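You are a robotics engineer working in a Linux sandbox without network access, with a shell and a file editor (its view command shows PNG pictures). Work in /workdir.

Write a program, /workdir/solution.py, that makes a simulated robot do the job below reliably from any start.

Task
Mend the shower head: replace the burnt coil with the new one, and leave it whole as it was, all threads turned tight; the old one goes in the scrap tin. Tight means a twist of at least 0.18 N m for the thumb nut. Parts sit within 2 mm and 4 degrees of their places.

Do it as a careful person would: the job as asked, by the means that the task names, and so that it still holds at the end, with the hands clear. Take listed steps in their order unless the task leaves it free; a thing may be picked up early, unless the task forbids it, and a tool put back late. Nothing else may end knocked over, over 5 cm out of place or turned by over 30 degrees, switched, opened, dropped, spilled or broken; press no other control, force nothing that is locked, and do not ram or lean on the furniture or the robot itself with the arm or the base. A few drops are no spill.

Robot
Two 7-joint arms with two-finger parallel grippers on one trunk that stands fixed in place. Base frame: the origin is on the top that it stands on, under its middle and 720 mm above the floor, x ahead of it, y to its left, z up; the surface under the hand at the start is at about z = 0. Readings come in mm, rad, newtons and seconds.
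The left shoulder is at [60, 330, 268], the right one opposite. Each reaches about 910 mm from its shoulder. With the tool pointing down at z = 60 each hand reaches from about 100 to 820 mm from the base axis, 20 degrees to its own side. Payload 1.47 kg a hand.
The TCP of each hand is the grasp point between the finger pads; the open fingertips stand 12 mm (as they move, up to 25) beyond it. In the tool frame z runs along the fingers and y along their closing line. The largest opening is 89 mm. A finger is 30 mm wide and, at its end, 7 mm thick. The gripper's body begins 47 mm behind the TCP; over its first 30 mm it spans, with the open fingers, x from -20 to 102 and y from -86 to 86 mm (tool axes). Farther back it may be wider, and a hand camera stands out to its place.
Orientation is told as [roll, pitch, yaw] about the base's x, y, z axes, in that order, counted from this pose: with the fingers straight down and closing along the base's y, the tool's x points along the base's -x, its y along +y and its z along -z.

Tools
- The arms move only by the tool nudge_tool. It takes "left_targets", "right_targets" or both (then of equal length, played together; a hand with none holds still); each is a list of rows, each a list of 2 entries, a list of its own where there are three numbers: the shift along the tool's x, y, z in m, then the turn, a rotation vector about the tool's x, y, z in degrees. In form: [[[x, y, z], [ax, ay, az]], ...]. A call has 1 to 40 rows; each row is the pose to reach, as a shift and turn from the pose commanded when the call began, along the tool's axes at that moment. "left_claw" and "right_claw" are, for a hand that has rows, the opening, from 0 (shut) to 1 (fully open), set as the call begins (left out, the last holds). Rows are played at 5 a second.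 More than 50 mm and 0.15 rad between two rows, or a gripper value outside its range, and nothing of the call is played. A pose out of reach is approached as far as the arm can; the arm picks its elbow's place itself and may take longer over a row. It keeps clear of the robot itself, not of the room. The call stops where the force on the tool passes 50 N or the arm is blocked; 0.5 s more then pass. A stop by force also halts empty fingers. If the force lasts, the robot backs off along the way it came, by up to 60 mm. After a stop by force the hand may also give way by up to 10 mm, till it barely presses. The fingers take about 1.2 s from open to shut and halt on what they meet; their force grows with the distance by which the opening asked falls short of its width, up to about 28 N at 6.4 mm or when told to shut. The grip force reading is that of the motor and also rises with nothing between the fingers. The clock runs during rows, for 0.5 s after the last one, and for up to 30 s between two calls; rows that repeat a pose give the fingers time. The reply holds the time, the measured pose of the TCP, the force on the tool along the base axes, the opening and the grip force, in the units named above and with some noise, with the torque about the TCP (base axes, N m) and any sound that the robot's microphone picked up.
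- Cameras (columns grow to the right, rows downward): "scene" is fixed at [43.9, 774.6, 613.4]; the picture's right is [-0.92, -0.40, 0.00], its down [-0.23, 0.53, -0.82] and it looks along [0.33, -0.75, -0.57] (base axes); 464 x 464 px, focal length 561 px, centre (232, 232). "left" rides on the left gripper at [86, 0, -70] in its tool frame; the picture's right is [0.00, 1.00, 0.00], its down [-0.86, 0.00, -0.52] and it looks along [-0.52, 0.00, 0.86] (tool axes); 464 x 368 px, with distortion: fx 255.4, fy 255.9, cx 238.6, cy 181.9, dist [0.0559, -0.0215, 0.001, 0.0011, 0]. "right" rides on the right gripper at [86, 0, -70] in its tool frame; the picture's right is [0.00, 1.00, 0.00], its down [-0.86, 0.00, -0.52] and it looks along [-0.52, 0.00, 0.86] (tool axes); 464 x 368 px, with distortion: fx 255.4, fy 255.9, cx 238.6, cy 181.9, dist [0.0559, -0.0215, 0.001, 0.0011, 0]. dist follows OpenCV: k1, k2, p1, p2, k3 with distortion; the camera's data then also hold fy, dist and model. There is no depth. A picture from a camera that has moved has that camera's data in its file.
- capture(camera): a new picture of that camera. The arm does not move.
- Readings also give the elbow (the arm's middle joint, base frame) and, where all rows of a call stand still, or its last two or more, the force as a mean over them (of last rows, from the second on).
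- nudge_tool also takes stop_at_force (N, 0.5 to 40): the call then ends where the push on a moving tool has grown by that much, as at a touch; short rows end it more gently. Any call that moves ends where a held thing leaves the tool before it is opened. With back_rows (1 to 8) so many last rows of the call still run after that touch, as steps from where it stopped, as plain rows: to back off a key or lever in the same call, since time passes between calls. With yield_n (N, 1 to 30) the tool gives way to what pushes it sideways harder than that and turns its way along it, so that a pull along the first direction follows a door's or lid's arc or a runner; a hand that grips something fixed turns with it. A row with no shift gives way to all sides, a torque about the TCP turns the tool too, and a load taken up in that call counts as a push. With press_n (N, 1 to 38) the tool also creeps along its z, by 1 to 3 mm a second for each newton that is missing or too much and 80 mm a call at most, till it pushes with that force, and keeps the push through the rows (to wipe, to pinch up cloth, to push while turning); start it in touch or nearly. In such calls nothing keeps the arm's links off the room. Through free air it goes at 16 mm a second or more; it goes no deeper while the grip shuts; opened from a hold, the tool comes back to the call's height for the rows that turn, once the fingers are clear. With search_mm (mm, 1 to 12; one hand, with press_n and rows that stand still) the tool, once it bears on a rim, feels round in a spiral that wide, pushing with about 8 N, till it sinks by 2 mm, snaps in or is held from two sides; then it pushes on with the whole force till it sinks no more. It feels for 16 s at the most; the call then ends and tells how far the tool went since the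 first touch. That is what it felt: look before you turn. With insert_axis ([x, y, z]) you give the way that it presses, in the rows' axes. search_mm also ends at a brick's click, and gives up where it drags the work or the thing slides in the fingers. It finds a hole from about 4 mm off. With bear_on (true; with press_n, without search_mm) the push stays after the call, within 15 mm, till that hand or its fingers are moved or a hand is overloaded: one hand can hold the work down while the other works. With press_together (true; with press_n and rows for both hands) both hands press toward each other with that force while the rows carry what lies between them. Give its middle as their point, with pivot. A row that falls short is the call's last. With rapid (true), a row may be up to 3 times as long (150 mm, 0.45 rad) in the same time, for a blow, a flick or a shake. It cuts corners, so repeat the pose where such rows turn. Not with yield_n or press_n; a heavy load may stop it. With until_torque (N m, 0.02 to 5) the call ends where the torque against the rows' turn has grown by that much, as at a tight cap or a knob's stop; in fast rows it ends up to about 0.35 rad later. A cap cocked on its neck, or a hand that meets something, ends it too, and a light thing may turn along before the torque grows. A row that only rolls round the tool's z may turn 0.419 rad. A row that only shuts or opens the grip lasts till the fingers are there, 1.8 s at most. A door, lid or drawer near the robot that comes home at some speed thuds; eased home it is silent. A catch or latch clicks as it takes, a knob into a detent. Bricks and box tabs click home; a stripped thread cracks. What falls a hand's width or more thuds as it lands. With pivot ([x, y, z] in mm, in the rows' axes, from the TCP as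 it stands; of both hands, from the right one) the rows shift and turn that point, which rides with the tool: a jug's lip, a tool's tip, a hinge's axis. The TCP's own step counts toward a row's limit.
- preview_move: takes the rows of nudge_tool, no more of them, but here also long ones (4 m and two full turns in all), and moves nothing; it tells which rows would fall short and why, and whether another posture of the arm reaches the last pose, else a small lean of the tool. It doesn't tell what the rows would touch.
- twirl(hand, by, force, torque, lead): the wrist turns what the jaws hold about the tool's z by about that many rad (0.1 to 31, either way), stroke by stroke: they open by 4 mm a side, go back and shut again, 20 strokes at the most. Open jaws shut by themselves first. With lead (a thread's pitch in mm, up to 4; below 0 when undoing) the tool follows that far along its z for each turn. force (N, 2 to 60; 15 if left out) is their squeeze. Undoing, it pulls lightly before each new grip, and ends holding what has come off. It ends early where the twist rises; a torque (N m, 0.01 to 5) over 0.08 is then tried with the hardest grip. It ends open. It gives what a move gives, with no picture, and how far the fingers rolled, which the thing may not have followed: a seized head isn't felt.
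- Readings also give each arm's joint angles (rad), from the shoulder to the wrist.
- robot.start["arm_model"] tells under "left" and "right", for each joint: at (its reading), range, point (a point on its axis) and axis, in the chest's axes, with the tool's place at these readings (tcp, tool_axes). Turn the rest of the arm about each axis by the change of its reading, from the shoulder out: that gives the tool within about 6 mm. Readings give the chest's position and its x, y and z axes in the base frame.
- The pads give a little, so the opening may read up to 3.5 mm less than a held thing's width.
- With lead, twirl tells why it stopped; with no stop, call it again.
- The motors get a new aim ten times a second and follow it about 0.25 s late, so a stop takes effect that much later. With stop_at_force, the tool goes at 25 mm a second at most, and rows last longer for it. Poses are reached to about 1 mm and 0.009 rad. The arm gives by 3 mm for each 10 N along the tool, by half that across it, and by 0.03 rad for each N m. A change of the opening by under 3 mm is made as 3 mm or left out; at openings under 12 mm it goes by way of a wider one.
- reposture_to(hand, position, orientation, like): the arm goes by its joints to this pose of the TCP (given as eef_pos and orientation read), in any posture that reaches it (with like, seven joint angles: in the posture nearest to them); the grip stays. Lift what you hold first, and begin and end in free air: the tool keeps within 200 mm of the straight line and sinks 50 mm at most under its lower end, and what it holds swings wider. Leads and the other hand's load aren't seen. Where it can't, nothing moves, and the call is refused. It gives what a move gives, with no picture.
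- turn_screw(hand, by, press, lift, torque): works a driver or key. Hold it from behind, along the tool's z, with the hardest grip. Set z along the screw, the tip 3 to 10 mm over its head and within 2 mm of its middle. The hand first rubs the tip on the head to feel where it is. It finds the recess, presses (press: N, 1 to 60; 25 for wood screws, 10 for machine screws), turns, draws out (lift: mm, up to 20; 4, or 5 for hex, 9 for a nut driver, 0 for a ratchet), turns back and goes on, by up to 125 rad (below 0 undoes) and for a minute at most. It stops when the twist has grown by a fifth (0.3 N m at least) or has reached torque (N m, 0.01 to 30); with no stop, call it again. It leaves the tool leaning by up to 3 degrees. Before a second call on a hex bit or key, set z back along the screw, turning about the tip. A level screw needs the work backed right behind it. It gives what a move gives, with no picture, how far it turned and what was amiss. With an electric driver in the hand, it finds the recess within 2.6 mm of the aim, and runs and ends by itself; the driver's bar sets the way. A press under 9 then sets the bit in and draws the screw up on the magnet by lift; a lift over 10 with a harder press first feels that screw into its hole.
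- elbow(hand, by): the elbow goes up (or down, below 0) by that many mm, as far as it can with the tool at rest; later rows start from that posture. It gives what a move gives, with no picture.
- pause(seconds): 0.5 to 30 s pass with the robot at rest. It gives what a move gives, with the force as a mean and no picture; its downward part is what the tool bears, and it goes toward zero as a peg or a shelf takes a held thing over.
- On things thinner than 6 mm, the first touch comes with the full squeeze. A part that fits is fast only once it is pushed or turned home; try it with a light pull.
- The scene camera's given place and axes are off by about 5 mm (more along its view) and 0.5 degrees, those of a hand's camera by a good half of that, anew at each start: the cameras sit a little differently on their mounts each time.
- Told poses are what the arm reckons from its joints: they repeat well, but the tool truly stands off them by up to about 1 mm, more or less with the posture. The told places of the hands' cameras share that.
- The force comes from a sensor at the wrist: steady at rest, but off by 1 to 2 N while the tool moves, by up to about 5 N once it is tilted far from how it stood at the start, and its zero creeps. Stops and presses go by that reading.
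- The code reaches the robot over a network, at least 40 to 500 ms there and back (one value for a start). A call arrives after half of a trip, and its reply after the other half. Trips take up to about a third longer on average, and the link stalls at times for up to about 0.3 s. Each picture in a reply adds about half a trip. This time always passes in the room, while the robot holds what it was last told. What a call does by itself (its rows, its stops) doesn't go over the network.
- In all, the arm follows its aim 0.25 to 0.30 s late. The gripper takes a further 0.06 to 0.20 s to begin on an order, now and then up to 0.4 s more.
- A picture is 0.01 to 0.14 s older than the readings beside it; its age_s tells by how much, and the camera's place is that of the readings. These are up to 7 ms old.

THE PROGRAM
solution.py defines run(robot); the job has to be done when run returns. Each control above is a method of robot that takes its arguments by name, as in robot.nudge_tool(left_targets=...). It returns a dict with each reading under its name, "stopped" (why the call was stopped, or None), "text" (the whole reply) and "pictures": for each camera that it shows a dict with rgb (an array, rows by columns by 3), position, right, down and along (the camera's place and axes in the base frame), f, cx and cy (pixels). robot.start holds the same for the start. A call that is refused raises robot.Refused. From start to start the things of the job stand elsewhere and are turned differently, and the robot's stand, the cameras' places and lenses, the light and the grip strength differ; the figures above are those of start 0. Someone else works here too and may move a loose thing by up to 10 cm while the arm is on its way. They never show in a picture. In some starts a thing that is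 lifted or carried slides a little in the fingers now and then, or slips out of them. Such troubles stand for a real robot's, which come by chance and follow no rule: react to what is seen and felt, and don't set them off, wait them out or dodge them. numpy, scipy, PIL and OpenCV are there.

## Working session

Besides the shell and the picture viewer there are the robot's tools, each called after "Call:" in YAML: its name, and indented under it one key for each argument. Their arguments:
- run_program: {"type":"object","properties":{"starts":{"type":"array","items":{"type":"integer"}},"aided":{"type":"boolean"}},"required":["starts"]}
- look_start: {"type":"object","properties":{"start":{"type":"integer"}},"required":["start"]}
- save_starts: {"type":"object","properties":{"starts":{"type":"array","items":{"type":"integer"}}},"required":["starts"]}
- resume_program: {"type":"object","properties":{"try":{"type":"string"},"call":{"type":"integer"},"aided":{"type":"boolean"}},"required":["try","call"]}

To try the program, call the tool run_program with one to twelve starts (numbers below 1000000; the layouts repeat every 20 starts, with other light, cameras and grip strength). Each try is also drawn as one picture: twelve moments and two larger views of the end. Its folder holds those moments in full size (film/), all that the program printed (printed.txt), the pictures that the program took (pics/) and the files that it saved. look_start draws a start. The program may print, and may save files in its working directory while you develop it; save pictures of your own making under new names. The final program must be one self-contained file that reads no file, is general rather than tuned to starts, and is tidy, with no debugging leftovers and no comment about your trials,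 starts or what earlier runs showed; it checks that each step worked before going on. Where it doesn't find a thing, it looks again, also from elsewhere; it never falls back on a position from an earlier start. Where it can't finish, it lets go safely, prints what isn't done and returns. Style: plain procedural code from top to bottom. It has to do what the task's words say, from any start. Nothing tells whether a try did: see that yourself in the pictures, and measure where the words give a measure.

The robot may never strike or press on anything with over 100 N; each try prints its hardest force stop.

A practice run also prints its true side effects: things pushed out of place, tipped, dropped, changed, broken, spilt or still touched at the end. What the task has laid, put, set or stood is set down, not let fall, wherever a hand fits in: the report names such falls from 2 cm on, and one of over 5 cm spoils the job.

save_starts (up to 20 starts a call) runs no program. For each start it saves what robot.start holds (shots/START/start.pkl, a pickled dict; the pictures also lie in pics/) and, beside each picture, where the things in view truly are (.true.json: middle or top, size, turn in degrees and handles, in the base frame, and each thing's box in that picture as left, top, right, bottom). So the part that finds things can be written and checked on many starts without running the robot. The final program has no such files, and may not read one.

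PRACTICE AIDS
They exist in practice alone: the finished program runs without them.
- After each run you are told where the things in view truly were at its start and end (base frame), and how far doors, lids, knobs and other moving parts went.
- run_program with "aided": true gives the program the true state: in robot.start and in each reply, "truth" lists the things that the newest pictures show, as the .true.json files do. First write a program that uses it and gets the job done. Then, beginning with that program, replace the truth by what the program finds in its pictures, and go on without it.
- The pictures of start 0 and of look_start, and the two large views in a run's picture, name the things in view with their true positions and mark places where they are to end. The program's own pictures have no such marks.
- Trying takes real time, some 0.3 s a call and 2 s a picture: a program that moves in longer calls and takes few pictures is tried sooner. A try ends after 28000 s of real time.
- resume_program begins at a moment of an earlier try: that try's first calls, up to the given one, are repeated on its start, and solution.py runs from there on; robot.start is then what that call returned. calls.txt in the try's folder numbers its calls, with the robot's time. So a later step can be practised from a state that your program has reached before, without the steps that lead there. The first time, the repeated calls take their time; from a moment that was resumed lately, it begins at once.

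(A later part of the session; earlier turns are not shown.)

```bash
cd /workdir; ls runs/014_start0 | head -30; head -125 runs/014_start0/log.txt | cut -c1-215
```

```text
calls.txt
film
film.png
log.txt
looks.pkl
pics
printed.txt
solution.py
state_136.pkl
state_153.pkl
state_163.pkl
state_177.pkl
state_198.pkl
state_210.pkl
state_228.pkl
state_244.pkl
state_255.pkl
state_287.pkl
state_319.pkl
state_350.pkl
state_378.pkl
state_411.pkl
state_441.pkl
  1    3.6 > find_head
 28   36.8  calibrate_on_head [5] <[ 225.  -108.8   77.9] h0.0 t0.0> = <[ 224.9 -109.6   77.9] h-0.0 t0.0>
 28   36.8 > find scrap tin
 37   51.6  preview right hand would fall short: row 3, 4, 5, 6 (row 3: the arm is stretched; short by 46.0 mm and 0.14 rad; another posture of the arm reaches the last p
 38   51.6  preview right hand would fall short: row 4, 5 (row 4: the arm is stretched; short by 29.0 mm and 0.244 rad; another posture of the arm reaches the last pose)
 39   51.6  preview right hand would fall short: row 2, 3, 4 (row 2: the arm is stretched; short by 9.0 mm and 0.035 rad; another posture of the arm reaches the last pose
 40   51.6  preview right hand would fall short: row 5, 6 (row 5: the arm is stretched; short by 27.0 mm and 0.332 rad; another posture of the arm reaches the last pose)
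 41   51.6  preview right hand would fall short: row 7, 8, 9, 10 (row 7: the arm is stretched; short by 20.0 mm and 3.194 rad; another posture of the arm reaches the last
 42   51.6  preview right hand would fall short: row 6, 7, 8, 9 (row 6: the arm is stretched; short by 17.0 mm and 3.002 rad; another posture of the arm reaches the last 
 43   51.6  preview right hand would fall short: row 3, 4 (row 3: the arm is stretched; short by 46.0 mm and 0.14 rad; another posture of the arm reaches the last pose)
 44   51.6  preview right hand would fall short: row 4, 5 (row 4: the arm is stretched; short by 29.0 mm and 0.244 rad; another posture of the arm reaches the last pose)
 45   51.6  preview right hand would fall short: row 2, 3, 4 (row 2: the arm is stretched; short by 9.0 mm and 0.035 rad; another posture of the arm reaches the last pose
 46   51.6  preview right hand would fall short: row 5, 6 (row 5: the arm is stretched; short by 27.0 mm and 0.332 rad; another posture of the arm reaches the last pose)
 47   51.6  preview right hand would fall short: row 7, 8, 9, 10 (row 7: the arm is stretched; short by 20.0 mm and 3.194 rad; another posture of the arm reaches the last
 48   51.6  preview right hand would fall short: row 6, 7, 8, 9 (row 6: the arm is stretched; short by 17.0 mm and 3.002 rad; another posture of the arm reaches the last 
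 49   51.6  preview right hand would fall short: row 3, 4 (row 3: the arm is stretched; short by 46.0 mm and 0.14 rad; another posture of the arm reaches the last pose)
 50   51.6  preview right hand would fall short: row 4, 5 (row 4: the arm is stretched; short by 29.0 mm and 0.244 rad; another posture of the arm reaches the last pose)
 51   51.6  preview right hand would fall short: row 2, 3, 4 (row 2: the arm is stretched; short by 9.0 mm and 0.035 rad; another posture of the arm reaches the last pose
 52   51.6  preview right hand would fall short: row 5, 6 (row 5: the arm is stretched; short by 27.0 mm and 0.332 rad; another posture of the arm reaches the last pose)
 53   51.6  preview right hand would fall short: row 7, 8, 9 (row 7: the arm is stretched; short by 20.0 mm and 3.194 rad; another posture of the arm reaches the last pos
 54   51.6  preview right hand would fall short: row 6, 7, 8, 9 (row 6: the arm is stretched; short by 17.0 mm and 3.002 rad; another posture of the arm reaches the last 
 55   51.6  preview right hand would fall short: row 5, 6 (row 5: the arm would meet the other arm; short by 38.0 mm and 0.0 rad; another posture of the arm reaches the l
 56   51.6  preview right hand would fall short: row 6, 7 (row 6: the arm would meet the other arm; short by 94.0 mm and 0.0 rad; no clear posture reaches the last pose f
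 57   51.6  preview right hand would fall short: row 5, 6 (row 5: the arm would meet the other arm; short by 76.0 mm and 0.0 rad; another posture of the arm reaches the l
 58   51.6  preview right hand would fall short: row 7, 8 (row 7: the arm would meet the other arm; short by 76.0 mm and 0.0 rad; another posture of the arm reaches the l
 59   51.6  preview right hand would fall short: row 7, 8, 9, 10 (row 7: joint 7 at its end (1 is at the shoulder); short by 4.0 mm and 0.349 rad; another posture of the 
 60   51.6  preview right hand would fall short: row 6, 7 (row 6: joint 7 at its end (1 is at the shoulder); short by 7.0 mm and 0.855 rad; another posture of the arm rea
 65   72.5  preview right hand would fall short: row 2, 3, 4, 5 (row 2: the arm would meet the other arm; short by 0.0 mm and 0.506 rad; no clear posture reaches the last
 66   72.5  preview right hand would fall short: row 2, 3, 4, 5 (row 2: the arm would meet the other arm; short by 0.0 mm and 0.175 rad; no clear posture reaches the last
 67   72.5  preview right hand would fall short: row 2, 3, 4, 5, 6, 7 (row 2: the arm would meet the other arm; short by 0.0 mm and 0.506 rad; no clear posture reaches th
 68   72.5  preview right hand would fall short: row 2, 3, 4, 5, 6, 7, 8 (row 2: the arm would meet the other arm; short by 0.0 mm and 0.593 rad; another posture of the a
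 69   72.5  preview right hand would fall short: row 2, 3, 4, 5, 6, 7, 8, 9, 10 (row 2: the arm would meet the other arm; short by 0.0 mm and 0.559 rad; another posture o
 73   79.1  fit_near [2] scrap tin [ 54.8 171.6  18.4] = <[ 70.6 157.    9. ] h-0.2 t0.0>
 80   87.5  fit_near [2] scrap tin [58.6 21.6 18.5] = <[75.5 39.7  9. ] h-0.3 t0.0>
 97  119.1  fit_near [2] scrap tin [231.  295.4  18.4] = <[229.5 295.2   9. ] h89.9 t0.0>
 97  119.1 > find new coil
 98  119.1  preview right hand would fall short: row 2, 3 (row 2: the arm is stretched; short by 49.0 mm and 0.0 rad; another posture of the arm reaches the last pose)
 99  119.1  preview right hand would fall short: row 2, 3, 8, 9, 10 (row 2: the arm is stretched; short by 49.0 mm and 0.0 rad; another posture of the arm reaches the las
106  130.1  see_on_stud new coil = None
123  160.0  fit_near [2] new coil [193.6  51.7  22.5] = <[194.9  52.1   9. ] h148.2 t0.0>
123  160.0 > handle thumb nut park
123  160.0  > grasp thumb nut
124  160.0   preview right hand would fall short: row 6, 7, 8 (row 6: the arm would meet the robot's body; short by 1.0 mm and 0.244 rad; another posture of the arm reache
129  172.0   follow thumb nut <[ 225.1 -109.5  129. ] h0.0 t0.0> agr 0.75 d [ 0.2  0.  -0. ] ([225.0, -110.0, 137.0], -90.0, 0)
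131  175.6   follow thumb nut <[ 224.9 -109.6  129. ] h0.0 t0.0> agr 0.70 d [-0.2 -0.1 -0. ] ([225.0, -110.0, 137.0], -90.0, 0)
133  178.9   follow thumb nut <[ 225.  -109.7  129. ] h0.0 t0.0> agr 0.62 d [ 0. -0. -0.] ([225.0, -110.0, 137.0], -90.0, 0)
136  182.7   follow thumb nut <[ 224.9 -109.8  129. ] h0.0 t0.0> agr 0.55 d [-0.  -0.1 -0. ] ([225.0, -110.0, 137.0], -90.0, 0)
136  182.7   inhand thumb nut mid [-0.3  0.4 19.8] d [-0.5  0.   0.3] rot [-0.   3.4  0.1] score 0.68 op 30.0 est [ 225.4 -109.7  136.4] ([225.0, -110.0, 137.0], -90.0, 0)
136  182.7  > take_off_stud thumb nut
137  182.7    . twirl {'by': -25} [224.5, -110.2, 159.0] F [0.3, 0.1, 0.5] op 44.9  
138  246.6    . twirl {'by': -25} [224.4, -109.9, 161.3] F [0.5, 0.1, 0.2] op 44.9  
139  311.3    . twirl {'by': -25} [224.8, -110.6, 169.4] F [0.5, 0.0, 0.3] op 30.0 it has come off its thread and is still held 
139  373.0   twirl -25 = it has come off its thread and is still held
140  374.4  > park
140  374.4   > bring [1815] 25
145  382.6    inhand thumb nut mid [-0.8  0.4 20. ] d [0.3 0.  0.5] rot [ 0.   0.5 -0. ] score 0.73 op 30.0 est [294.1  49.6  40. ] ([293.0, 49.0, 40.0], -94.0, 1)
149  388.2   bring = <[294.6  50.2   9. ] h-0.0 t0.0>
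151  390.0    . nudge {'stop_at_force': 3} [294.6, 49.8, 37.0] F [0.2, 0.1, 0.7] op 30.0 stopped in row 8 (right hand): the force on the tool changed by as much as was asked; the  
151  392.5   lower_to <[294.6  50.2   9. ] h-0.0 t0.0> = 0.53
153  395.9 > handle spray plate park
153  395.9  > grasp spray plate
157  400.2   follow spray plate <[ 224.9 -109.6   77.9] h0.0 t0.0> agr 0.68 d [ 0. -0. -0.] ([225.0, -110.0, 103.0], -90.0, 0)
159  403.8   follow spray plate <[ 224.9 -109.7   77.9] h0.0 t0.0> agr 0.65 d [ 0.  -0.1 -0. ] ([225.0, -110.0, 103.0], -90.0, 0)
161  407.2   follow spray plate <[ 224.9 -109.8   77.9] h0.0 t0.0> agr 0.52 d [ 0.  -0.1 -0. ] ([225.0, -110.0, 103.0], -90.0, 0)
163  409.8   follow spray plate <[ 225.  -109.1   77.9] h0.0 t0.0> agr 0.50 d [0.1 0.7 0. ] ([225.0, -110.0, 103.0], -90.0, 0)
163  409.8   inhand spray plate mid [ 0.1  0.6 38.5] d [ 0.1  0.  -0.1] rot [-0.1  0.  -0.1] score 0.54 op 38.9 est [ 224.9 -109.1  103.5] ([225.0, -110.0, 103.0], -90.0, 0)
163  409.8  > take_off_stud spray plate
164  412.7  > park
164  412.7   > bring [3] 25
169  420.2    inhand spray plate mid [ 0.1  0.6 38.4] d [-0.1 -0.   0.1] rot [-0.  -0.1 -0.1] score 0.56 op 38.4 est [350.6 141.2  58.8] ([350.0, 141.0, 59.0], -75.0, 0)
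173  425.9   bring = <[349.9 141.5   9. ] h14.6 t0.0>
175  427.7    . nudge {'stop_at_force': 3} [351.1, 141.2, 72.7] F [0.7, -0.2, 0.5] op 38.4 stopped in row 10 (right hand): the force on the tool changed by as much as was asked; the 
175  430.6   lower_to <[349.9 141.5   9. ] h14.6 t0.0> = -0.30
184  443.8 see_on_stud heating chamber = <[ 225.1 -109.8   59. ] h0.9 t0.0>
184  443.8 > handle heating chamber park
184  443.8  > grasp heating chamber
188  449.4   follow heating chamber <[ 225.2 -109.8   59. ] h0.9 t0.0> agr 0.64 d [ 0.4 -0.3 -0. ] ([225.0, -110.0, 85.0], -90.0, 0)
190  453.1   follow heating chamber <[ 225.2 -109.8   59. ] h0.9 t0.0> agr 0.57 d [ 0.  0. -0.] ([225.0, -110.0, 85.0], -90.0, 0)
192  456.4   follow heating chamber <[ 225.2 -109.7   59. ] h0.9 t0.0> agr 0.58 d [-0.1  0.1 -0. ] ([225.0, -110.0, 85.0], -90.0, 0)
198  464.5   follow heating chamber <[ 225.  -109.7   59. ] h0.9 t0.0> agr 0.57 d [-0.2  0.  -0. ] ([225.0, -110.0, 85.0], -90.0, 0)
198  464.5   inhand heating chamber mid [ 0.2  0.5 27.5] d [-0.3 -0.   0.3] rot [-0.  -0.3  0.1] score 0.62 op 52.4 est [ 225.3 -109.8   84.7] ([225.0, -110.0, 85.0], -90.0, 0)
198  464.5  > take_off_stud heating chamber
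199  467.5  > park
199  467.5   > bring [144] 25
204  474.2    inhand heating chamber mid [-0.2  0.4 27.8] d [ 0.2 -0.  -0.2] rot [ 0.   0.1 -0.2] score 0.70 op 52.4 est [ 354.4 -237.4   60.1] ([354.0, -238.0, 60.0], -76.0, 0)
206  477.4   bring = <[ 354.9 -237.5    9. ] h14.9 t0.0>
208  479.2    . nudge {'stop_at_force': 3} [355.7, -237.7, 62.7] F [0.2, 0.1, 0.9] op 52.4 stopped in row 8 (right hand): the force on the tool changed by as much as was asked; the  
208  481.9   lower_to <[ 354.9 -237.5    9. ] h14.9 t0.0> = 0.17
217  494.0 see_on_stud burnt coil = <[ 225.1 -109.6   69.2] h89.6 t0.0>
217  494.0 > handle burnt coil scrap
217  494.0  > grasp burnt coil
221  499.9   follow burnt coil <[ 224.8 -109.7   69. ] h91.0 t0.0> agr 0.55 d [-0.  -0.2 -0. ] ([225.0, -110.0, 87.0], -90.0, 0)
223  503.3   follow burnt coil <[ 224.8 -109.7   69. ] h91.4 t0.0> agr 0.57 d [-0.   0.1 -0. ] ([225.0, -110.0, 87.0], -90.0, 0)
225  506.8   follow burnt coil <[ 225.  -109.8   69. ] h90.5 t0.0> agr 0.53 d [ 0.2 -0.1  0. ] ([225.0, -110.0, 87.0], -90.0, 0)
228  510.6   follow burnt coil <[ 225.2 -109.8   69. ] h89.9 t0.0> agr 0.52 d [ 0.2  0.  -0. ] ([225.0, -110.0, 87.0], -90.0, 0)
228  510.6   inhand burnt coil mid [-0.2  0.5 21.2] d [-0.5 -0.   0.3] rot [-0.  -0.7 -0.2] score 0.58 op 34.4 est [ 225.7 -109.8   86.7] ([225.0, -110.0, 87.0], -90.0, 0)
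228  510.6  > take_off_stud burnt coil
229  510.6   . nudge {} [225.3, -110.2, 124.6] F [0.4, 0.3, -0.2] op 34.4  ['heard: pop']
230  517.0  > scrap
230  517.0   > bring [15] 50 [1]
231  517.0    preview right hand would fall short: row 4, 5, 6 (row 4: the arm would meet the other arm; short by 17.0 mm and 0.0 rad; no clear posture reaches the last pos
236  524.3    inhand burnt coil mid [-0.6  0.5 21.5] d [-0.3  0.   0.2] rot [-0.1 -0.1 -0.1] score 0.63 op 34.4 est [230.5 294.9  80.8] ([229.0, 294.0, 81.0], -71.0, 0)
239  528.7   bring = <[229.5 295.2  13. ] h109.1 t0.0>
240  528.7   follow scrap tin <[229.4 295.4   9. ] h89.8 t0.0> agr 0.73 d [-0.1  0.2  0. ] ([230.0, 295.0, 23.0], -90.0, 0)
242  532.3    . nudge {'stop_at_force': 3} [229.5, 295.1, 52.1] F [0.1, 0.6, 0.8] op 34.4 stopped in row 9 (right hand): the force on the tool changed by as much as was asked; the  
242  535.1   lower_to <[229.5 295.2  13. ] h109.1 t0.0> = -0.07
244  538.5 > handle new coil plug_in
244  538.5  > grasp new coil
248  545.0   follow new coil <[195.3  52.    9. ] h148.3 t0.0> agr 0.66 d [ 0.4 -0.1  0. ] ([195.0, 52.0, 27.0], -32.0, 0)
250  548.5   follow new coil <[195.2  52.    9. ] h148.4 t0.0> agr 0.66 d [-0.1 -0.1  0. ] ([195.0, 52.0, 27.0], -32.0, 0)
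252  552.2   follow new coil <[195.2  52.    9. ] h148.4 t0.0> agr 0.58 d [0. 0. 0.] ([195.0, 52.0, 27.0], -32.0, 0)
255  556.1   follow new coil <[194.8  52.2   9. ] h148.3 t0.0> agr 0.57 d [-0.4  0.2  0. ] ([195.0, 52.0, 27.0], -32.0, 0)
255  556.1   inhand new coil mid [-0.8  0.6 21.3] d [-0.1  0.  -0.3] rot [-0.  -1.   0.1] score 0.64 op 34.4 est [194.7  52.1  27.3] ([195.0, 52.0, 27.0], -32.0, 0)
256  558.5  > plug_in
256  558.5   > slide_onto_stud
256  558.5    > bring [2] 84.00
260  565.2     inhand new coil mid [-1.   0.6 21. ] d [-0.2 -0.   0.3] rot [-0.   0.3 -0.5] score 0.65 op 34.4 est [ 225.1 -110.3  170. ] ([224.0, -111.0, 170.0], 90.0, 0)
264  570.8    bring = <[ 224.9 -109.6   69. ] h-90.4 t0.0>
266  575.0    lower_to <[ 224.9 -109.6  138. ] h-90.4 t0.0> 9 = -8.72
268  578.1     . nudge {'stop_at_force': 3} [224.8, -109.4, 109.8] F [0.3, -0.1, 0.7] op 34.4 stopped in row 7 (right hand): the force on the tool changed by as much as was asked; the  
268  580.5    lower_to <[ 224.9 -109.6   69. ] h-90.4 t0.0> 3 = 1.48
268  580.5   slide_onto_stud = <[ 224.9 -109.6   69. ] h-90.4 t0.0>
269  580.5   . nudge {'press_n': 36} [226.1, -109.6, 100.8] F [-7.1, -11.7, 36.6] op 34.4  ['heard: snap']
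271  588.2  PRINT trying again: the arm fell short
271  588.2  > recover
```

```bash
cd /workdir; head -48 runs/014_start2/log.txt | cut -c1-215; grep -n -B8 -A12 "burnt coil is not" runs/014_start4/log.txt | cut -c1-200
```

```text
  1    3.8 > find_head
 28   27.6  calibrate_on_head [5] <[ 221.2 -157.5   77.9] h0.0 t0.0> = <[ 224.4 -160.8   77.9] h0.0 t0.0>
 28   27.6 > find scrap tin
 43   50.8  fit_near [2] scrap tin [229.  244.3  18.5] = <[229.7 244.3   9. ] h89.5 t0.0>
 43   50.8 > find new coil
 59   72.3  fit_near [2] new coil [115.6  34.7  21.6] = <[131.   37.7  17.6] h-45.4 t89.8>
 59   72.3 > handle new coil park
 59   72.3  > grasp new coil
 64   78.0   follow new coil <[131.4  37.6  17.7] h-44.8 t89.5> agr 0.69 d [ 0.4 -0.   0.1] ([114.0, 33.0, 17.0], -71.0, 90)
 66   80.8   follow new coil <[131.3  37.7  17.5] h-44.5 t89.5> agr 0.66 d [-0.1  0.  -0.2] ([114.0, 33.0, 17.0], -71.0, 90)
 68   83.3   follow new coil <[131.   37.7  17. ] h-44.8 t89.3> agr 0.62 d [-0.3  0.1 -0.5] ([114.0, 33.0, 17.0], -71.0, 90)
 70   85.1   follow new coil <[131.   38.1  16.9] h-45.4 t89.2> agr 0.60 d [ 0.   0.4 -0.1] ([114.0, 34.0, 17.0], -72.0, 90)
 70   85.1   inhand new coil mid [ 8.7 -0.4 12.2] d [-0. -0.  0.] rot [0. 0. 0.] score 0.64 op 33.5 est [113.9  32.6  17.2] ([114.0, 34.0, 17.0], -72.0, 90)
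 71   86.8  > stand_up
 71   86.8   > bring [28] 30
 76   94.0    inhand new coil mid [ 8.7 -0.4 12.2] d [-0.1 -0.1  0.1] rot [0.1 0.3 0.5] score 0.58 op 33.5 est [336.9  75.6  55.7] ([337.0, 77.0, 56.0], 101.0, 90)
 79   97.0   bring = <[319.4  73.1  26.1] h126.9 t89.1>
 81   98.6    . nudge {'stop_at_force': 3} [346.1, 79.1, 38.9] F [0.3, 0.2, 0.1] op 33.5 stopped in row 9 (right hand): the force on the tool changed by as much as was asked; the  
 81  101.0   lower_to <[319.4  73.1  26.1] h126.9 t89.1> = 0.20
 83  103.5  > grasp new coil
 87  105.4   follow new coil <[319.5  74.1  26.3] h126.2 t89.0> agr 0.61 d [-0.5  0.1  0. ] ([338.0, 78.0, 26.0], 101.0, 90)
 89  108.2   follow new coil <[319.5  74.1  26. ] h125.9 t89.0> agr 0.59 d [-0.  -0.  -0.3] ([338.0, 78.0, 26.0], 101.0, 90)
 91  110.9   follow new coil <[319.6  74.1  26.1] h125.9 t89.3> agr 0.55 d [ 0.1 -0.1  0.1] ([338.0, 78.0, 26.0], 101.0, 90)
 95  114.7   follow new coil <[319.6  74.   26.1] h123.4 t89.1> agr 0.55 d [ 0.1 -0.1  0. ] ([338.0, 78.0, 26.0], 100.0, 90)
 95  114.7   inhand new coil mid [ 9.  -0.4 12.3] d [ 0. -0. -0.] rot [ 0. -0.  0.] score 0.59 op 33.5 est [337.4  76.7  26.4] ([338.0, 78.0, 26.0], 100.0, 90)
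 96  116.3  > stand_up
 96  116.3   > bring [28] 30
 99  117.3    inhand new coil mid [ 9.  -0.5 12.3] d [ 0. -0.  0.] rot [0.  0.1 0.1] score 0.59 op 33.5 est [338.   76.8  56.1] ([338.0, 78.0, 56.0], 100.0, 90)
100  118.5   bring = <[319.4  73.1  25.7] h124.8 t89.2>
102  120.2    . nudge {'stop_at_force': 3} [346.0, 79.0, 38.6] F [0.3, -0.1, 0.2] op 33.5 stopped in row 9 (right hand): the force on the tool changed by as much as was asked; the  
102  122.6   lower_to <[319.4  73.1  25.7] h124.8 t89.2> = 0.49
104  125.2  > grasp new coil
108  127.0   follow new coil <[318.8  73.6  26.3] h125.2 t88.9> agr 0.62 d [-0.6 -0.2  0.1] ([337.0, 78.0, 26.0], 101.0, 90)
110  129.8   follow new coil <[319.   73.4  26.4] h126.1 t89.1> agr 0.59 d [ 0.2 -0.3  0.1] ([337.0, 78.0, 26.0], 101.0, 90)
112  132.4   follow new coil <[319.3  73.4  25.8] h126.0 t89.0> agr 0.55 d [ 0.3  0.  -0.6] ([337.0, 78.0, 26.0], 101.0, 90)
118  137.6   follow new coil <[318.7  73.8  26. ] h124.0 t89.3> agr 0.54 d [-0.6  0.4  0.2] ([337.0, 77.0, 26.0], 100.0, 90)
118  137.6   inhand new coil mid [ 9.7 -0.5 11.3] d [ 0. -0. -0.] rot [0. 0. 0.] score 0.58 op 33.3 est [336.4  76.4  26.2] ([337.0, 77.0, 26.0], 100.0, 90)
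119  139.2  > stand_up
119  139.2   > bring [28] 30
122  140.3    inhand new coil mid [ 9.7 -0.5 11.3] d [ 0. -0. -0.] rot [0.  0.1 0. ] score 0.58 op 33.3 est [336.2  76.5  54.9] ([337.0, 78.0, 55.0], 100.0, 90)
126  144.1   bring = <[319.4  73.1  25.8] h125.6 t89.3>
128  145.8    . nudge {'stop_at_force': 3} [347.0, 77.6, 37.7] F [0.2, -0.1, 0.2] op 33.3 stopped in row 9 (right hand): the force on the tool changed by as much as was asked; the  
128  148.2   lower_to <[319.4  73.1  25.8] h125.6 t89.3> = 0.41
130  150.7  > grasp new coil
134  152.6   follow new coil <[319.3  72.1  26.2] h126.7 t89.1> agr 0.61 d [-0.6 -0.1  0. ] ([338.0, 76.0, 26.0], 102.0, 90)
136  155.3   follow new coil <[319.3  72.   26.1] h127.0 t88.9> agr 0.59 d [ 0.  -0.1 -0.2] ([338.0, 76.0, 26.0], 102.0, 90)
138  157.9   follow new coil <[319.3  71.9  26.3] h126.8 t89.2> agr 0.56 d [-0.  -0.1  0.2] ([338.0, 76.0, 26.0], 102.0, 90)
144  163.2   follow new coil <[319.6  71.9  26.1] h125.6 t89.3> agr 0.54 d [ 0.3  0.  -0.1] ([338.0, 76.0, 26.0], 100.0, 90)
52-137  344.8    . nudge {'stop_at_force': 3} [405.0, -288.7, 62.5] F [-0.4, -0.8, 0.4] op 52.0 stopped in row 9 (right hand): the force on the tool changed by as much as was asked; the  
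53-137  347.3   lower_to <[ 404.9 -288.2    9. ] h15.2 t0.0> = -0.17
54-146  356.9 see_on_stud burnt coil = <[ 274.5 -160.9   68.7] h89.7 t0.0>
55-146  356.9 > handle burnt coil scrap
56-146  356.9  > grasp burnt coil
57-150  361.3   follow burnt coil <[ 274.3 -160.9   69. ] h91.7 t0.0> agr 0.53 d [-0.3 -0.4 -0. ] ([275.0, -160.0, 87.0], -90.0, 0)
58-152  364.1   follow burnt coil <[ 274.5 -160.6   69. ] h91.9 t0.0> agr 0.55 d [0.2 0.4 0. ] ([275.0, -160.0, 87.0], -90.0, 0)
59-154  366.6   follow burnt coil None agr 0.43  ([275.0, -160.0, 87.0], -90.0, 0)
60:154  366.6  PRINT trying again: the burnt coil is not where it was
61-154  366.6  > recover
62-156  368.8  > find burnt coil
63-170  385.8   see_on_stud burnt coil = <[ 274.8 -160.6   69.2] h89.4 t0.0>
64-170  385.8  > grasp burnt coil
65-174  390.1   follow burnt coil <[ 273.9 -160.8   69.2] h90.3 t0.0> agr 0.51 d [-0.9 -0.2 -0. ] ([275.0, -160.0, 87.0], -90.0, 0)
66-176  392.8   follow burnt coil <[ 274.5 -160.8   69.2] h89.9 t0.0> agr 0.54 d [ 0.6 -0.  -0. ] ([275.0, -160.0, 87.0], -90.0, 0)
67-178  395.3   follow burnt coil <[ 274.7 -160.6   69.2] h89.7 t0.0> agr 0.55 d [0.2 0.2 0. ] ([275.0, -160.0, 87.0], -90.0, 0)
68-180  397.1   follow burnt coil <[ 274.8 -160.5   69.2] h90.5 t0.0> agr 0.50 d [ 0.1  0.1 -0. ] ([275.0, -160.0, 87.0], -90.0, 0)
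69-180  397.1   inhand burnt coil mid [ 0.1 -0.3 22.1] d [-0.4  0.   0.3] rot [-0.  -0.7  0.3] score 0.56 op 34.4 est [ 275.2 -160.5   86.9] ([275.0, -160.0, 87.0], -90.0, 0)
70-180  397.1  > take_off_stud burnt coil
71-181  397.1   . nudge {} [275.2, -160.6, 125.5] F [-0.1, -0.4, -0.8] op 34.4  ['heard: pop']
72-182  402.5  > scrap
```

```bash
cd /workdir; cat dev/p1_see.py
```

```text
"""Replaces the burnt coil of an electric shower head that is held in a vice.

The right hand does the work and its camera does the looking: each thing is found by fitting
the edges of its shape to the pictures. Lengths are in mm and angles in degrees. A pose is a
4 x 4 matrix in the base frame; a part's origin is the middle of its underside.
"""
import cv2
import numpy as np
from numpy.linalg import inv, norm
from scipy.spatial.transform import Rotation

UP = np.array([0., 0., 1.])
BOARD_TOP, TIN_FLOOR, STUD_TIP = 9.0, 13.0, 138.0
NUT, PLATE, CHAMBER = 'thumb nut', 'spray plate', 'heating chamber'
BURNT, NEW, TIN, VICE = 'burnt coil', 'new coil', 'scrap tin', 'vice'

state = {}             # the robot, its last readings and what the hand holds
poses = {}             # where each thing was last seen or put
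mount = np.zeros(6)    # shift and turn of the hand camera from its told place


class Failed(Exception):
    """A step could not be done."""


# ---------------------------------------------------------------- shapes

def turn(x=0.0, y=0.0, z=0.0):
    """The pose that turns by a rotation vector."""
    pose = np.eye(4)
    pose[:3, :3] = Rotation.from_rotvec([x, y, z], degrees=True).as_matrix()
    return pose


def shift(x=0.0, y=0.0, z=0.0):
    pose = np.eye(4)
    pose[:3, 3] = x, y, z
    return pose


def carry(pose, points):
    return points @ pose[:3, :3].T + pose[:3, 3]


def tilt(pose):
    return np.degrees(np.arccos(np.clip(pose[2, 2], -1, 1)))


def heading(pose):
    """The turn about the vertical that is left when a pose is set upright."""
    return np.degrees(np.arctan2(pose[1, 0] - pose[0, 1], pose[0, 0] + pose[1, 1]))


def prism(corners, z0, z1, taper=1.0):
    """A convex solid: its face planes, its corners, and its edges cut into short pieces.

    A piece is a row of: middle, direction, the normals of its two faces, whether it is sharp.
    """
    n = len(corners)
    low, high = np.c_[corners, np.full(n, z0)], np.c_[corners * taper, np.full(n, z1)]
    sides = np.cross(np.roll(low, -1, 0) - low, high - low)
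    sides /= norm(sides, axis=1, keepdims=True)
    pieces = []
    for i in range(n):
        for a, b, other, sharp in ((low[i - 1], low[i], -UP, True), (high[i - 1], high[i], UP, True),
                                   (low[i], high[i], sides[i], n == 4)):
            cuts = max(1, round(norm(b - a) / 2.5))
            pieces += [[*(a + (b - a) * (k + 0.5) / cuts), *((b - a) / cuts), *sides[i - 1], *other, sharp]
                       for k in range(cuts)]
    planes = np.vstack([np.c_[sides, np.sum(sides * low, 1)], [0, 0, 1, z1], [0, 0, -1, -z0]])
    return dict(planes=planes, corners=np.vstack([low, high]), edges=np.array(pieces))


def cylinder(radius, z0, z1, top_radius=None, x=0.0, y=0.0):
    n = int(np.clip(radius * 2.5, 10, 60))
    angles = np.arange(n) * 2 * np.pi / n
    ring = np.c_[np.cos(angles), np.sin(angles)] * radius / np.cos(np.pi / n)
    return prism(ring + [x, y], z0, z1, (top_radius or radius) / radius)


def block(x0, x1, y0, y1, z0, z1):
    return prism(np.array([[x0, y0], [x1, y0], [x1, y1], [x0, y1]], float), z0, z1)


def rim(solid, facing=1):
    """The edge of a hole in a level face that looks up (1) or down (-1): the solid's top edge."""
    edges = solid['edges'][solid['edges'][:, 11] == 1].copy()
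    edges[:, 6:9] = edges[:, 9:12] = facing * UP
    return edges


def hole(radius, z, facing=1, x=0.0):
    return rim(cylinder(radius, z - 1, z, x=x), facing)


def shape(solids, marks=(), bulk=(), **facts):
    """A model. Its solids and marks show edges; its bulk only takes up room."""
    whole = [*solids, *bulk]
    corners = np.vstack([solid['corners'] for solid in whole])
    return dict(solids=whole, corners=corners, middle=UP * corners[:, 2].max() / 2,
                edges=np.vstack([solid['edges'] for solid in solids] + list(marks)), **facts)


def build_models():
    """seat: height of a mounted part; entry: where the stud meets it; hold: the TCP's height on it."""
    coil = dict(solids=[block(-18, 18, -10, 10, 0, 8), cylinder(16.2, 8, 32), cylinder(17.1, 32, 36)],
                marks=[hole(4.2, 36), hole(4.2, 0, -1), hole(2.1, 0, -1, 12), hole(2.1, 0, -1, -12)],
                seat=69.0, entry=0.0, hold=39.5, width=34.4, keyed=True)
    return {
        NUT: shape([cylinder(14.7, 0, 15.4)], [hole(4.1, 15.4), hole(4.1, 0, -1)],
                   seat=129.0, entry=0.0, hold=27.5, width=30.0, tone='dark'),
        PLATE: shape([cylinder(58, 0, 33.3, 56.8), cylinder(56.8, 33.3, 37.6, 53), cylinder(20, 37.6, 51)],
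                     [hole(4.4, 51)], rings=np.array([26.45, 33.86, 41.28, 48.69]), face=37.6,
                     seat=77.9, entry=34.0, hold=63.5, width=40.0, tone='light'),
        CHAMBER: shape([cylinder(27, 0, 49.2), cylinder(27, 49.2, 52, 25.9)], [hole(4.5, 52), hole(24, 0, -1)],
                       seat=59.0, entry=49.0, hold=53.0, width=54.0, tone='blue'),
        BURNT: shape(**coil, tone='dark'),
        NEW: shape(**coil, tone='light'),
        TIN: shape([], [rim(block(-57.3, 57.3, -47, 47, 0, 28))], [block(-60, 60, -50, 50, 0, 27.9)], keyed=True),
        VICE: shape([block(-51.5, 51.5, -124, 83.5, 9, 19), block(-39, 39, 62, 80.5, 19, 58),
                     block(-39, 39, -79.5, -62, 19, 58), block(-16, 16, -122, -103, 19, 51)],
                    bulk=[cylinder(58, 19, 81), cylinder(4, 81, STUD_TIP), block(0, 108, -42, 15, 9, 62),
                          block(-48, 48, -147, -122, 9, 45)]),
    }


MODELS = build_models()
BOARD = block(-75, 195, -165, 505, 0, BOARD_TOP)      # in the vice's frame
LEAFLET = block(222, 420, -400, 800, 0, 270)          # in the vice's frame
STANDS = [cylinder(62, 0, 125), cylinder(62, 0, 20, x=60, y=330), cylinder(62, 0, 20, x=60, y=-330)]


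# ---------------------------------------------------------------- pictures

def fingertip(opening):
    """How far the fingertips stand beyond the TCP."""
    return np.interp(opening, [30, 50, 70, 89], [25, 23, 18.5, 12])


def prepare(picture, tool, opening):
    """A view: the picture without its distortion, its edge strengths, and where the fingers are."""
    lens = np.array([[picture['f'], 0, picture['cx']], [0, picture['fy'], picture['cy']], [0, 0, 1]])
    rgb = np.asarray(picture['rgb'], np.float32)
    maps = cv2.initUndistortRectifyMap(lens, np.asarray(picture['dist'], float), None, lens,
                                       rgb.shape[1::-1], cv2.CV_32F)
    rgb = np.clip(cv2.remap(rgb, *maps, cv2.INTER_CUBIC, borderMode=cv2.BORDER_REPLICATE), 0, 255)
    tone = cv2.GaussianBlur(np.sqrt(rgb + 4), (0, 0), 0.7)
    gx, gy = (cv2.Sobel(tone, cv2.CV_32F, *order, scale=1 / 8) for order in ((1, 0), (0, 1)))
    xx, xy, yy = (gx * gx).mean(2), (gx * gy).mean(2), (gy * gy).mean(2)
    oriented = []
    for angle in np.arange(12) * np.pi / 6:
        energy = (xx - yy) * np.cos(angle) + 2 * xy * np.sin(angle) - 0.4 * (xx + yy)
        strength = np.sqrt(np.maximum(energy, 0))
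        oriented.append(cv2.GaussianBlur(cv2.dilate(strength / (strength + 0.2), np.ones((3, 3))), (0, 0), 1.0))
    fingers = [block(-16, 16, *sorted((side * opening / 2, side * (opening / 2 + 14))), -60, fingertip(opening) + 1)
               for side in (-1, 1)]
    return dict(rgb=rgb, tensor=np.dstack([xx, xy, yy]), oriented=np.array(oriented), dots=dark_dots(rgb),
                lens=lens, camera=camera_pose(picture), tool=tool, fingers=fingers)


def camera_pose(picture):
    pose = shift(*picture['position'])
    pose[:3, :3] = np.transpose([picture['right'], picture['down'], picture['along']])
    return pose


def dark_dots(rgb):
    """Pixel positions of small dark spots, such as the nozzles."""
    hollows = cv2.morphologyEx(np.sqrt(rgb.mean(2) + 4), cv2.MORPH_BLACKHAT, np.ones((7, 7)))
    depth = cv2.GaussianBlur(hollows, (0, 0), 0.9)
    peaks = (depth >= cv2.dilate(depth, np.ones((7, 7)))) & (depth > 0.7)
    row, col = np.array(np.nonzero(peaks[1:-1, 1:-1])) + 1
    found = []
    for index, down, right in ((col, 0, 1), (row, 1, 0)):
        before, middle, after = (depth[row + k * down, col + k * right] for k in (-1, 0, 1))
        found.append(index + (before - after) / (before - 2 * middle + after - 1e-6) / 2)
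    return np.transpose(found)


def true_camera(view, error=None):
    error = mount if error is None else error
    return view['camera'] @ shift(*error[:3]) @ turn(*error[3:])


def project(view, points, error=None):
    local = carry(inv(true_camera(view, error)), points)
    return local[..., :2] / np.maximum(local[..., 2:], 1) * np.diag(view['lens'])[:2] + view['lens'][:2, 2]


def sample(image, pixels):
    pixels = pixels.astype(np.float32)
    return cv2.remap(image, pixels[..., 0], pixels[..., 1], cv2.INTER_LINEAR, borderMode=cv2.BORDER_REPLICATE)


def hidden(points, eye, solids):
    """Which points are screened from the eye by any of the solids."""
    result = np.zeros(len(points), bool)
    for solid in solids:
        normals, offsets = solid['planes'][:, :3], solid['planes'][:, 3]
        slope = (eye - points) @ normals.T + 1e-9
        crossing = (offsets - 0.15 - points @ normals.T) / slope
        result |= np.where(slope < 0, crossing, 0).max(1).clip(0) < np.where(slope > 0, crossing, 1).min(1)
    return result


def in_picture(view, model, pose, points, directions):
    """Of edge pieces of a model those in sight: mask, pixels, pixel normals and lengths in pixels."""
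    eye = true_camera(view)[:3, 3]
    to_tool = inv(view['tool'])
    pixels = project(view, carry(pose, points))
    along = project(view, carry(pose, points + directions)) - pixels
    length = norm(along, axis=1) + 1e-6
    seen = np.all((pixels > 3) & (pixels < np.array(view['rgb'].shape[1::-1]) - 4), 1)
    seen &= ~hidden(points, carry(inv(pose), eye), model['solids'])
    seen &= ~hidden(carry(to_tool @ pose, points), carry(to_tool, eye), view['fingers'])
    return seen, pixels[seen], (along[:, ::-1] * [1, -1] / length[:, None])[seen], length[seen]


def outline(view, model, pose):
    """The edges that a model at this pose shows: its points, their pixels, normals and lengths."""
    edges = model['edges']
    sight = carry(inv(pose), true_camera(view)[:3, 3]) - edges[:, :3]
    first, second = np.sum(sight * edges[:, 6:9], 1) > 0, np.sum(sight * edges[:, 9:12], 1) > 0
    edges = edges[(first != second) | (first & (edges[:, 12] > 0))]
    seen, *rest = in_picture(view, model, pose, edges[:, :3], edges[:, 3:6])
    return (edges[seen, :3], *rest)


def edge_matches(view, model, pose, reach):
    """Rows of: model point, its pixel normal, length, distance to the picture's edge, its clearness."""
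    points, pixels, normals, length = outline(view, model, pose)
    if not len(points):
        return np.zeros((0, 8))
    steps = np.arange(-reach - 0.5, reach + 0.51, 0.5)
    xx, xy, yy = np.moveaxis(sample(view['tensor'], pixels[:, None] + steps[:, None] * normals[:, None]), 2, 0)
    nx, ny = normals[:, :1], normals[:, 1:]
    across = xx * nx * nx + 2 * xy * nx * ny + yy * ny * ny
    strength = np.sqrt(np.maximum(3 * across - 2 * (xx + yy), 0))
    left, middle, right = strength[:, :-2], strength[:, 1:-1], strength[:, 2:]
    clear = middle / (middle + 0.2) * (middle >= left) * (middle > right)
    best = np.arange(len(points)), np.argmax(clear / (1 + (steps[1:-1] / reach) ** 2), 1)
    fine = (left - right)[best] / np.minimum((left - 2 * middle + right)[best], -1e-6) / 4
    return np.c_[points, normals, length, steps[1:-1][best[1]] + np.clip(fine, -0.5, 0.5), clear[best]]


def dot_matches(view, model, pose):
    """Like edge_matches, for the rings of nozzles on the plate's face."""
    camera = inv(pose) @ true_camera(view)
    rays = np.c_[view['dots'], np.ones(len(view['dots']))] @ inv(view['lens']).T @ camera[:3, :3].T
    spots = (camera[:3, 3] + rays * (model['face'] - camera[2, 3]) / rays[:, 2:])[:, :2]
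    radius = norm(spots, axis=1)
    ring = model['rings'][np.abs(radius[:, None] - model['rings']).argmin(1)]
    near = np.abs(radius - ring) < 3.5
    outward = spots[near] / radius[near, None]
    points = np.c_[outward * ring[near, None], np.full(len(outward), model['face'])]
    seen, pixels, normals, _ = in_picture(view, model, pose, points, np.c_[outward[:, ::-1] * [-1, 1], 0 * ring[near]])
    offsets = np.sum((view['dots'][near][seen] - pixels) * normals, 1)
    return np.c_[points[seen], normals, np.full(len(offsets), 12), offsets, np.ones(len(offsets))]


def matches(view, model, pose, reach):
    found = edge_matches(view, model, pose, reach)
    return np.vstack([found, dot_matches(view, model, pose)]) if 'rings' in model else found


def agreement(views, model, pose):
    """How well the views bear out a pose, from 0 to 1."""
    length, offsets, clear = np.vstack([matches(view, model, pose, 2) for view in views])[:, 5:].T
    return np.sum(length * clear * np.exp(-(offsets / 1.3) ** 2)) / max(length.sum(), 60)


def refine(views, model, pose, spread, axes=np.eye(3), calibrate=False):
    """Fits a pose to the views, and with calibrate the camera's mount as well.

    spread tells how far the pose may be off along and about the given axes.
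    """
    pivot = shift(*carry(pose, model['middle']))
    pivot[:3, :3] = axes
    rest = inv(pivot) @ pose
    spread = np.r_[spread, [2, 2, 4, 0.25, 0.25, 0.25] if calibrate else []] + 1e-3
    values = np.r_[np.zeros(6), mount]
    free = len(spread)
    for reach in (5, 4, 3, 2, 2, 1.5, 1.5):
        matrix, pull = np.diag(spread ** -2.0), -values[:free] / spread ** 2
        trials = values + np.vstack([np.zeros(12), np.eye(12)[:free] * 0.01])
        moved = [pivot @ shift(*trial[:3]) @ turn(*trial[3:6]) @ rest for trial in trials]
        for view in views:
            found = matches(view, model, moved[0], reach)
            length, offsets, clear = found[:, 5:].T
            pixels = np.array([project(view, carry(p, found[:, :3]), trial[6:]) for p, trial in zip(moved, trials)])
            slopes = np.sum((pixels[1:] - pixels[0]) * found[:, 3:5], 2) / 0.01
            weight = length * clear ** 2 / (1 + (2 * offsets / reach) ** 2) ** 2 / reach / 2
            matrix += slopes * weight @ slopes.T
            pull += slopes @ (weight * offsets)
        values[:free] += np.linalg.solve(matrix, pull)
        mount[:] = values[6:]
    return pivot @ shift(*values[:3]) @ turn(*values[3:6]) @ rest


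def grid(span, step, levels=(0,)):
    steps = np.arange(-span, span + step / 2, step)
    return np.array([[x, y, z] for x in steps for y in steps for z in levels], float)


def best_shift(views, model, pose, shifts):
    """The shift of a pose that brings its outline onto most edges: its score and the shifted pose."""
    found, total = np.zeros(len(shifts)), 40.0
    for view in views:
        points, _, normals, length = outline(view, model, pose)
        some = slice(None, None, 1 + len(points) // 90)
        pixels = np.rint(project(view, carry(pose, points[some]) + shifts[:, None])).astype(int)
        facing = np.rint(np.arctan2(normals[some, 1], normals[some, 0]) * 12 / np.pi).astype(int) % 12
        rows, cols = view['rgb'].shape[:2]
        strength = view['oriented'][facing, pixels[..., 1].clip(0, rows - 1), pixels[..., 0].clip(0, cols - 1)]
        found += strength @ length[some] * some.step
        total += length[some].sum() * some.step
    return found.max() / total, shift(*shifts[found.argmax()]) @ pose


def covered(view, solids, pose):
    """The pixels that these solids cover."""
    mask = np.zeros(view['rgb'].shape[:2], np.uint8)
    for solid in solids:
        pixels = project(view, carry(pose, solid['corners'])).clip(-2000, 2000)
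        cv2.fillConvexPoly(mask, cv2.convexHull(np.rint(pixels).astype(np.int32)), 1)
    return mask


def right_tone(views, model, pose):
    """Whether a thing at this pose has the part's colour."""
    if 'tone' not in model:
        return True
    colours = []
    for view in views:
        inside = covered(view, model['solids'], pose) > covered(view, view['fingers'], view['tool'])
        colours.append(view['rgb'][inside] / np.percentile(view['rgb'], 70, axis=(0, 1)))
    colours = np.vstack(colours)
    if len(colours) < 20:
        return False
    if np.median(colours[:, 2] - 2 * colours[:, 0]) > 0:
        return model['tone'] == 'blue'
    return model['tone'] == ('light' if np.percentile(colours.mean(1), 85) > 0.72 else 'dark')


# ---------------------------------------------------------------- finding things in views

def resting_poses(name, coarse):
    """The ways in which a thing can stand, lean or lie, each with its middle over the origin."""
    model = MODELS[name]
    spins = range(0, 180, 15) if model.get('keyed') else [0]
    if name == TIN:
        ways = [turn(z=spin) for spin in range(0, 180, 10)]
    elif coarse:
        ways = [turn(z=spin) for spin in spins[::4]]
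        ways += [turn(z=way) @ turn(y=90) @ turn(z=90) for way in range(0, 360, 30)]
    else:
        ways = [turn(x=flip) @ turn(z=spin) for flip in (0, 180) for spin in spins]
        ways += [turn(z=way) @ turn(y=20) @ turn(z=spin) for way in range(0, 360, 45) for spin in spins[::2]]
        ways += [turn(z=way) @ turn(y=90) @ turn(z=spin) for way in range(0, 360, 15)
                 for spin in ([62, 90, 118] if model.get('keyed') else [0])]
    if name == PLATE:
        ways = [way for way in ways if abs(way[2, 2]) > 0.5]
    return [shift(*-carry(way, model['middle'])[:2], -carry(way, model['corners'])[:, 2].min()) @ way for way in ways]


def scan(views, model, ways, tiles):
    """The best fit on each 90 mm tile, best first."""
    found = [max((best_shift(views, model, tile @ way, grid(45, 3.75)) for way in ways), key=lambda fit: fit[0])
             for tile in tiles]
    return [pose for _, pose in sorted(found, key=lambda fit: -fit[0])]


def without_known(view, name):
    """The view with the edges of the other known things blanked."""
    mask = covered(view, STANDS, np.eye(4)) | covered(view, [LEAFLET], poses[VICE])
    for other, pose in poses.items():
        if other != name:
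            mask |= covered(view, MODELS[other]['solids'], pose)
    return dict(view, oriented=view['oriented'] * (1 - cv2.dilate(mask, np.ones((3, 3), np.uint8))))


def likely_places(views, name):
    """Where on and around the board a loose thing may be, best first."""
    tiles = [poses[VICE] @ shift(x, y, BOARD_TOP / 2) for x in range(-200, 200, 90) for y in range(-210, 560, 90)]
    views = [without_known(view, name) for view in views]
    places = []
    for pose in scan(views, MODELS[name], resting_poses(name, True), tiles):
        place = carry(pose, MODELS[name]['middle'])
        if right_tone(views, MODELS[name], pose) and all(norm(place - other) > 30 for other in places):
            places.append(place)
    return places


def stands(pose):
    return tilt(pose) < 0.1


def fit_near(views, name, place):
    """The pose of a loose thing that lies near a place, in whatever way."""
    model = MODELS[name]
    shifts = grid(15, 2.5, (0, BOARD_TOP))
    fits = sorted((best_shift(views, model, shift(*place[:2]) @ way, shifts) for way in resting_poses(name, False)),
                  key=lambda fit: -fit[0])
    fits = [refine(views, model, pose, [3, 3, 3, 8, 8, 10]) for _, pose in fits[:8]]
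    pose = max(fits, key=lambda fit: agreement(views, model, fit) + 0.02 * fit[2, 2])
    level = min((0, BOARD_TOP), key=lambda z: abs(z - pose[2, 3]))
    if tilt(pose) < 7 and abs(pose[2, 3] - level) < 3.5:
        pose = refine(views, model, shift(*pose[:2, 3], level) @ turn(z=heading(pose)), [3, 3, 0, 0, 0, 10])
    return pose


def follow(views, name, pose):
    """Corrects a pose that is nearly known. None if the last view doesn't show the thing there."""
    model = MODELS[name]
    pose = best_shift(views[-1:], model, pose, grid(6, 1.5))[1]
    spin = 5 if model.get('keyed') else 0
    if stands(pose):
        pose = refine(views, model, pose, [3, 3, 0, 0, 0, spin])
    else:
        pose = refine(views, model, pose, [3, 3, 1, 2, 2, 3])
    return pose if agreement(views[-1:], model, pose) > 0.36 else None


def closed_head():
    """The plate with the nut on it, as one model."""
    plate = MODELS[PLATE]
    low = MODELS[NUT]['seat'] - plate['seat']
    return shape([*plate['solids'], cylinder(14.7, low, low + 15.4)], [hole(4.1, low + 15.4)],
                 rings=plate['rings'], face=plate['face'])


def likely_heads(views):
    tiles = [shift(x, y, MODELS[PLATE]['seat']) for x in range(150, 520, 90) for y in range(-360, 361, 90)]
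    return scan(views, closed_head(), [np.eye(4)], tiles)


def calibrate_on_head(views, pose):
    """Measures the head's axis and the camera's mount from views taken all round it."""
    head = closed_head()
    mount[:] = 0
    matrix, seen = [], []
    for view in views:
        rough = best_shift([view], head, pose, grid(21, 1.5, (-6, 0, 6)))[1]
        seen.append(refine([view], head, rough, [4, 4, 6, 0, 0, 0])[:3, 3] - pose[:3, 3])
        matrix.append(np.c_[np.eye(3)[:, :2], -view['camera'][:3, :3]])
    solution = np.linalg.lstsq(np.vstack(matrix), np.concatenate(seen), rcond=None)[0]
    mount[:3] = solution[2:]
    pose = refine(views, head, shift(*solution[:2]) @ pose, [3, 3, 0, 0, 0, 0], calibrate=True)
    return pose if min(agreement([view], head, pose) for view in views) > 0.42 else None


def fit_turn(views, model, pose, span):
    """Finds how a thing of known place is turned about the vertical."""
    fits = [best_shift(views, model, pose @ turn(z=spin), grid(0, 1)) for spin in range(0, span, 3)]
    return refine(views, model, max(fits, key=lambda fit: fit[0])[1], [0.3, 0.3, 0, 0, 0, 5])
```

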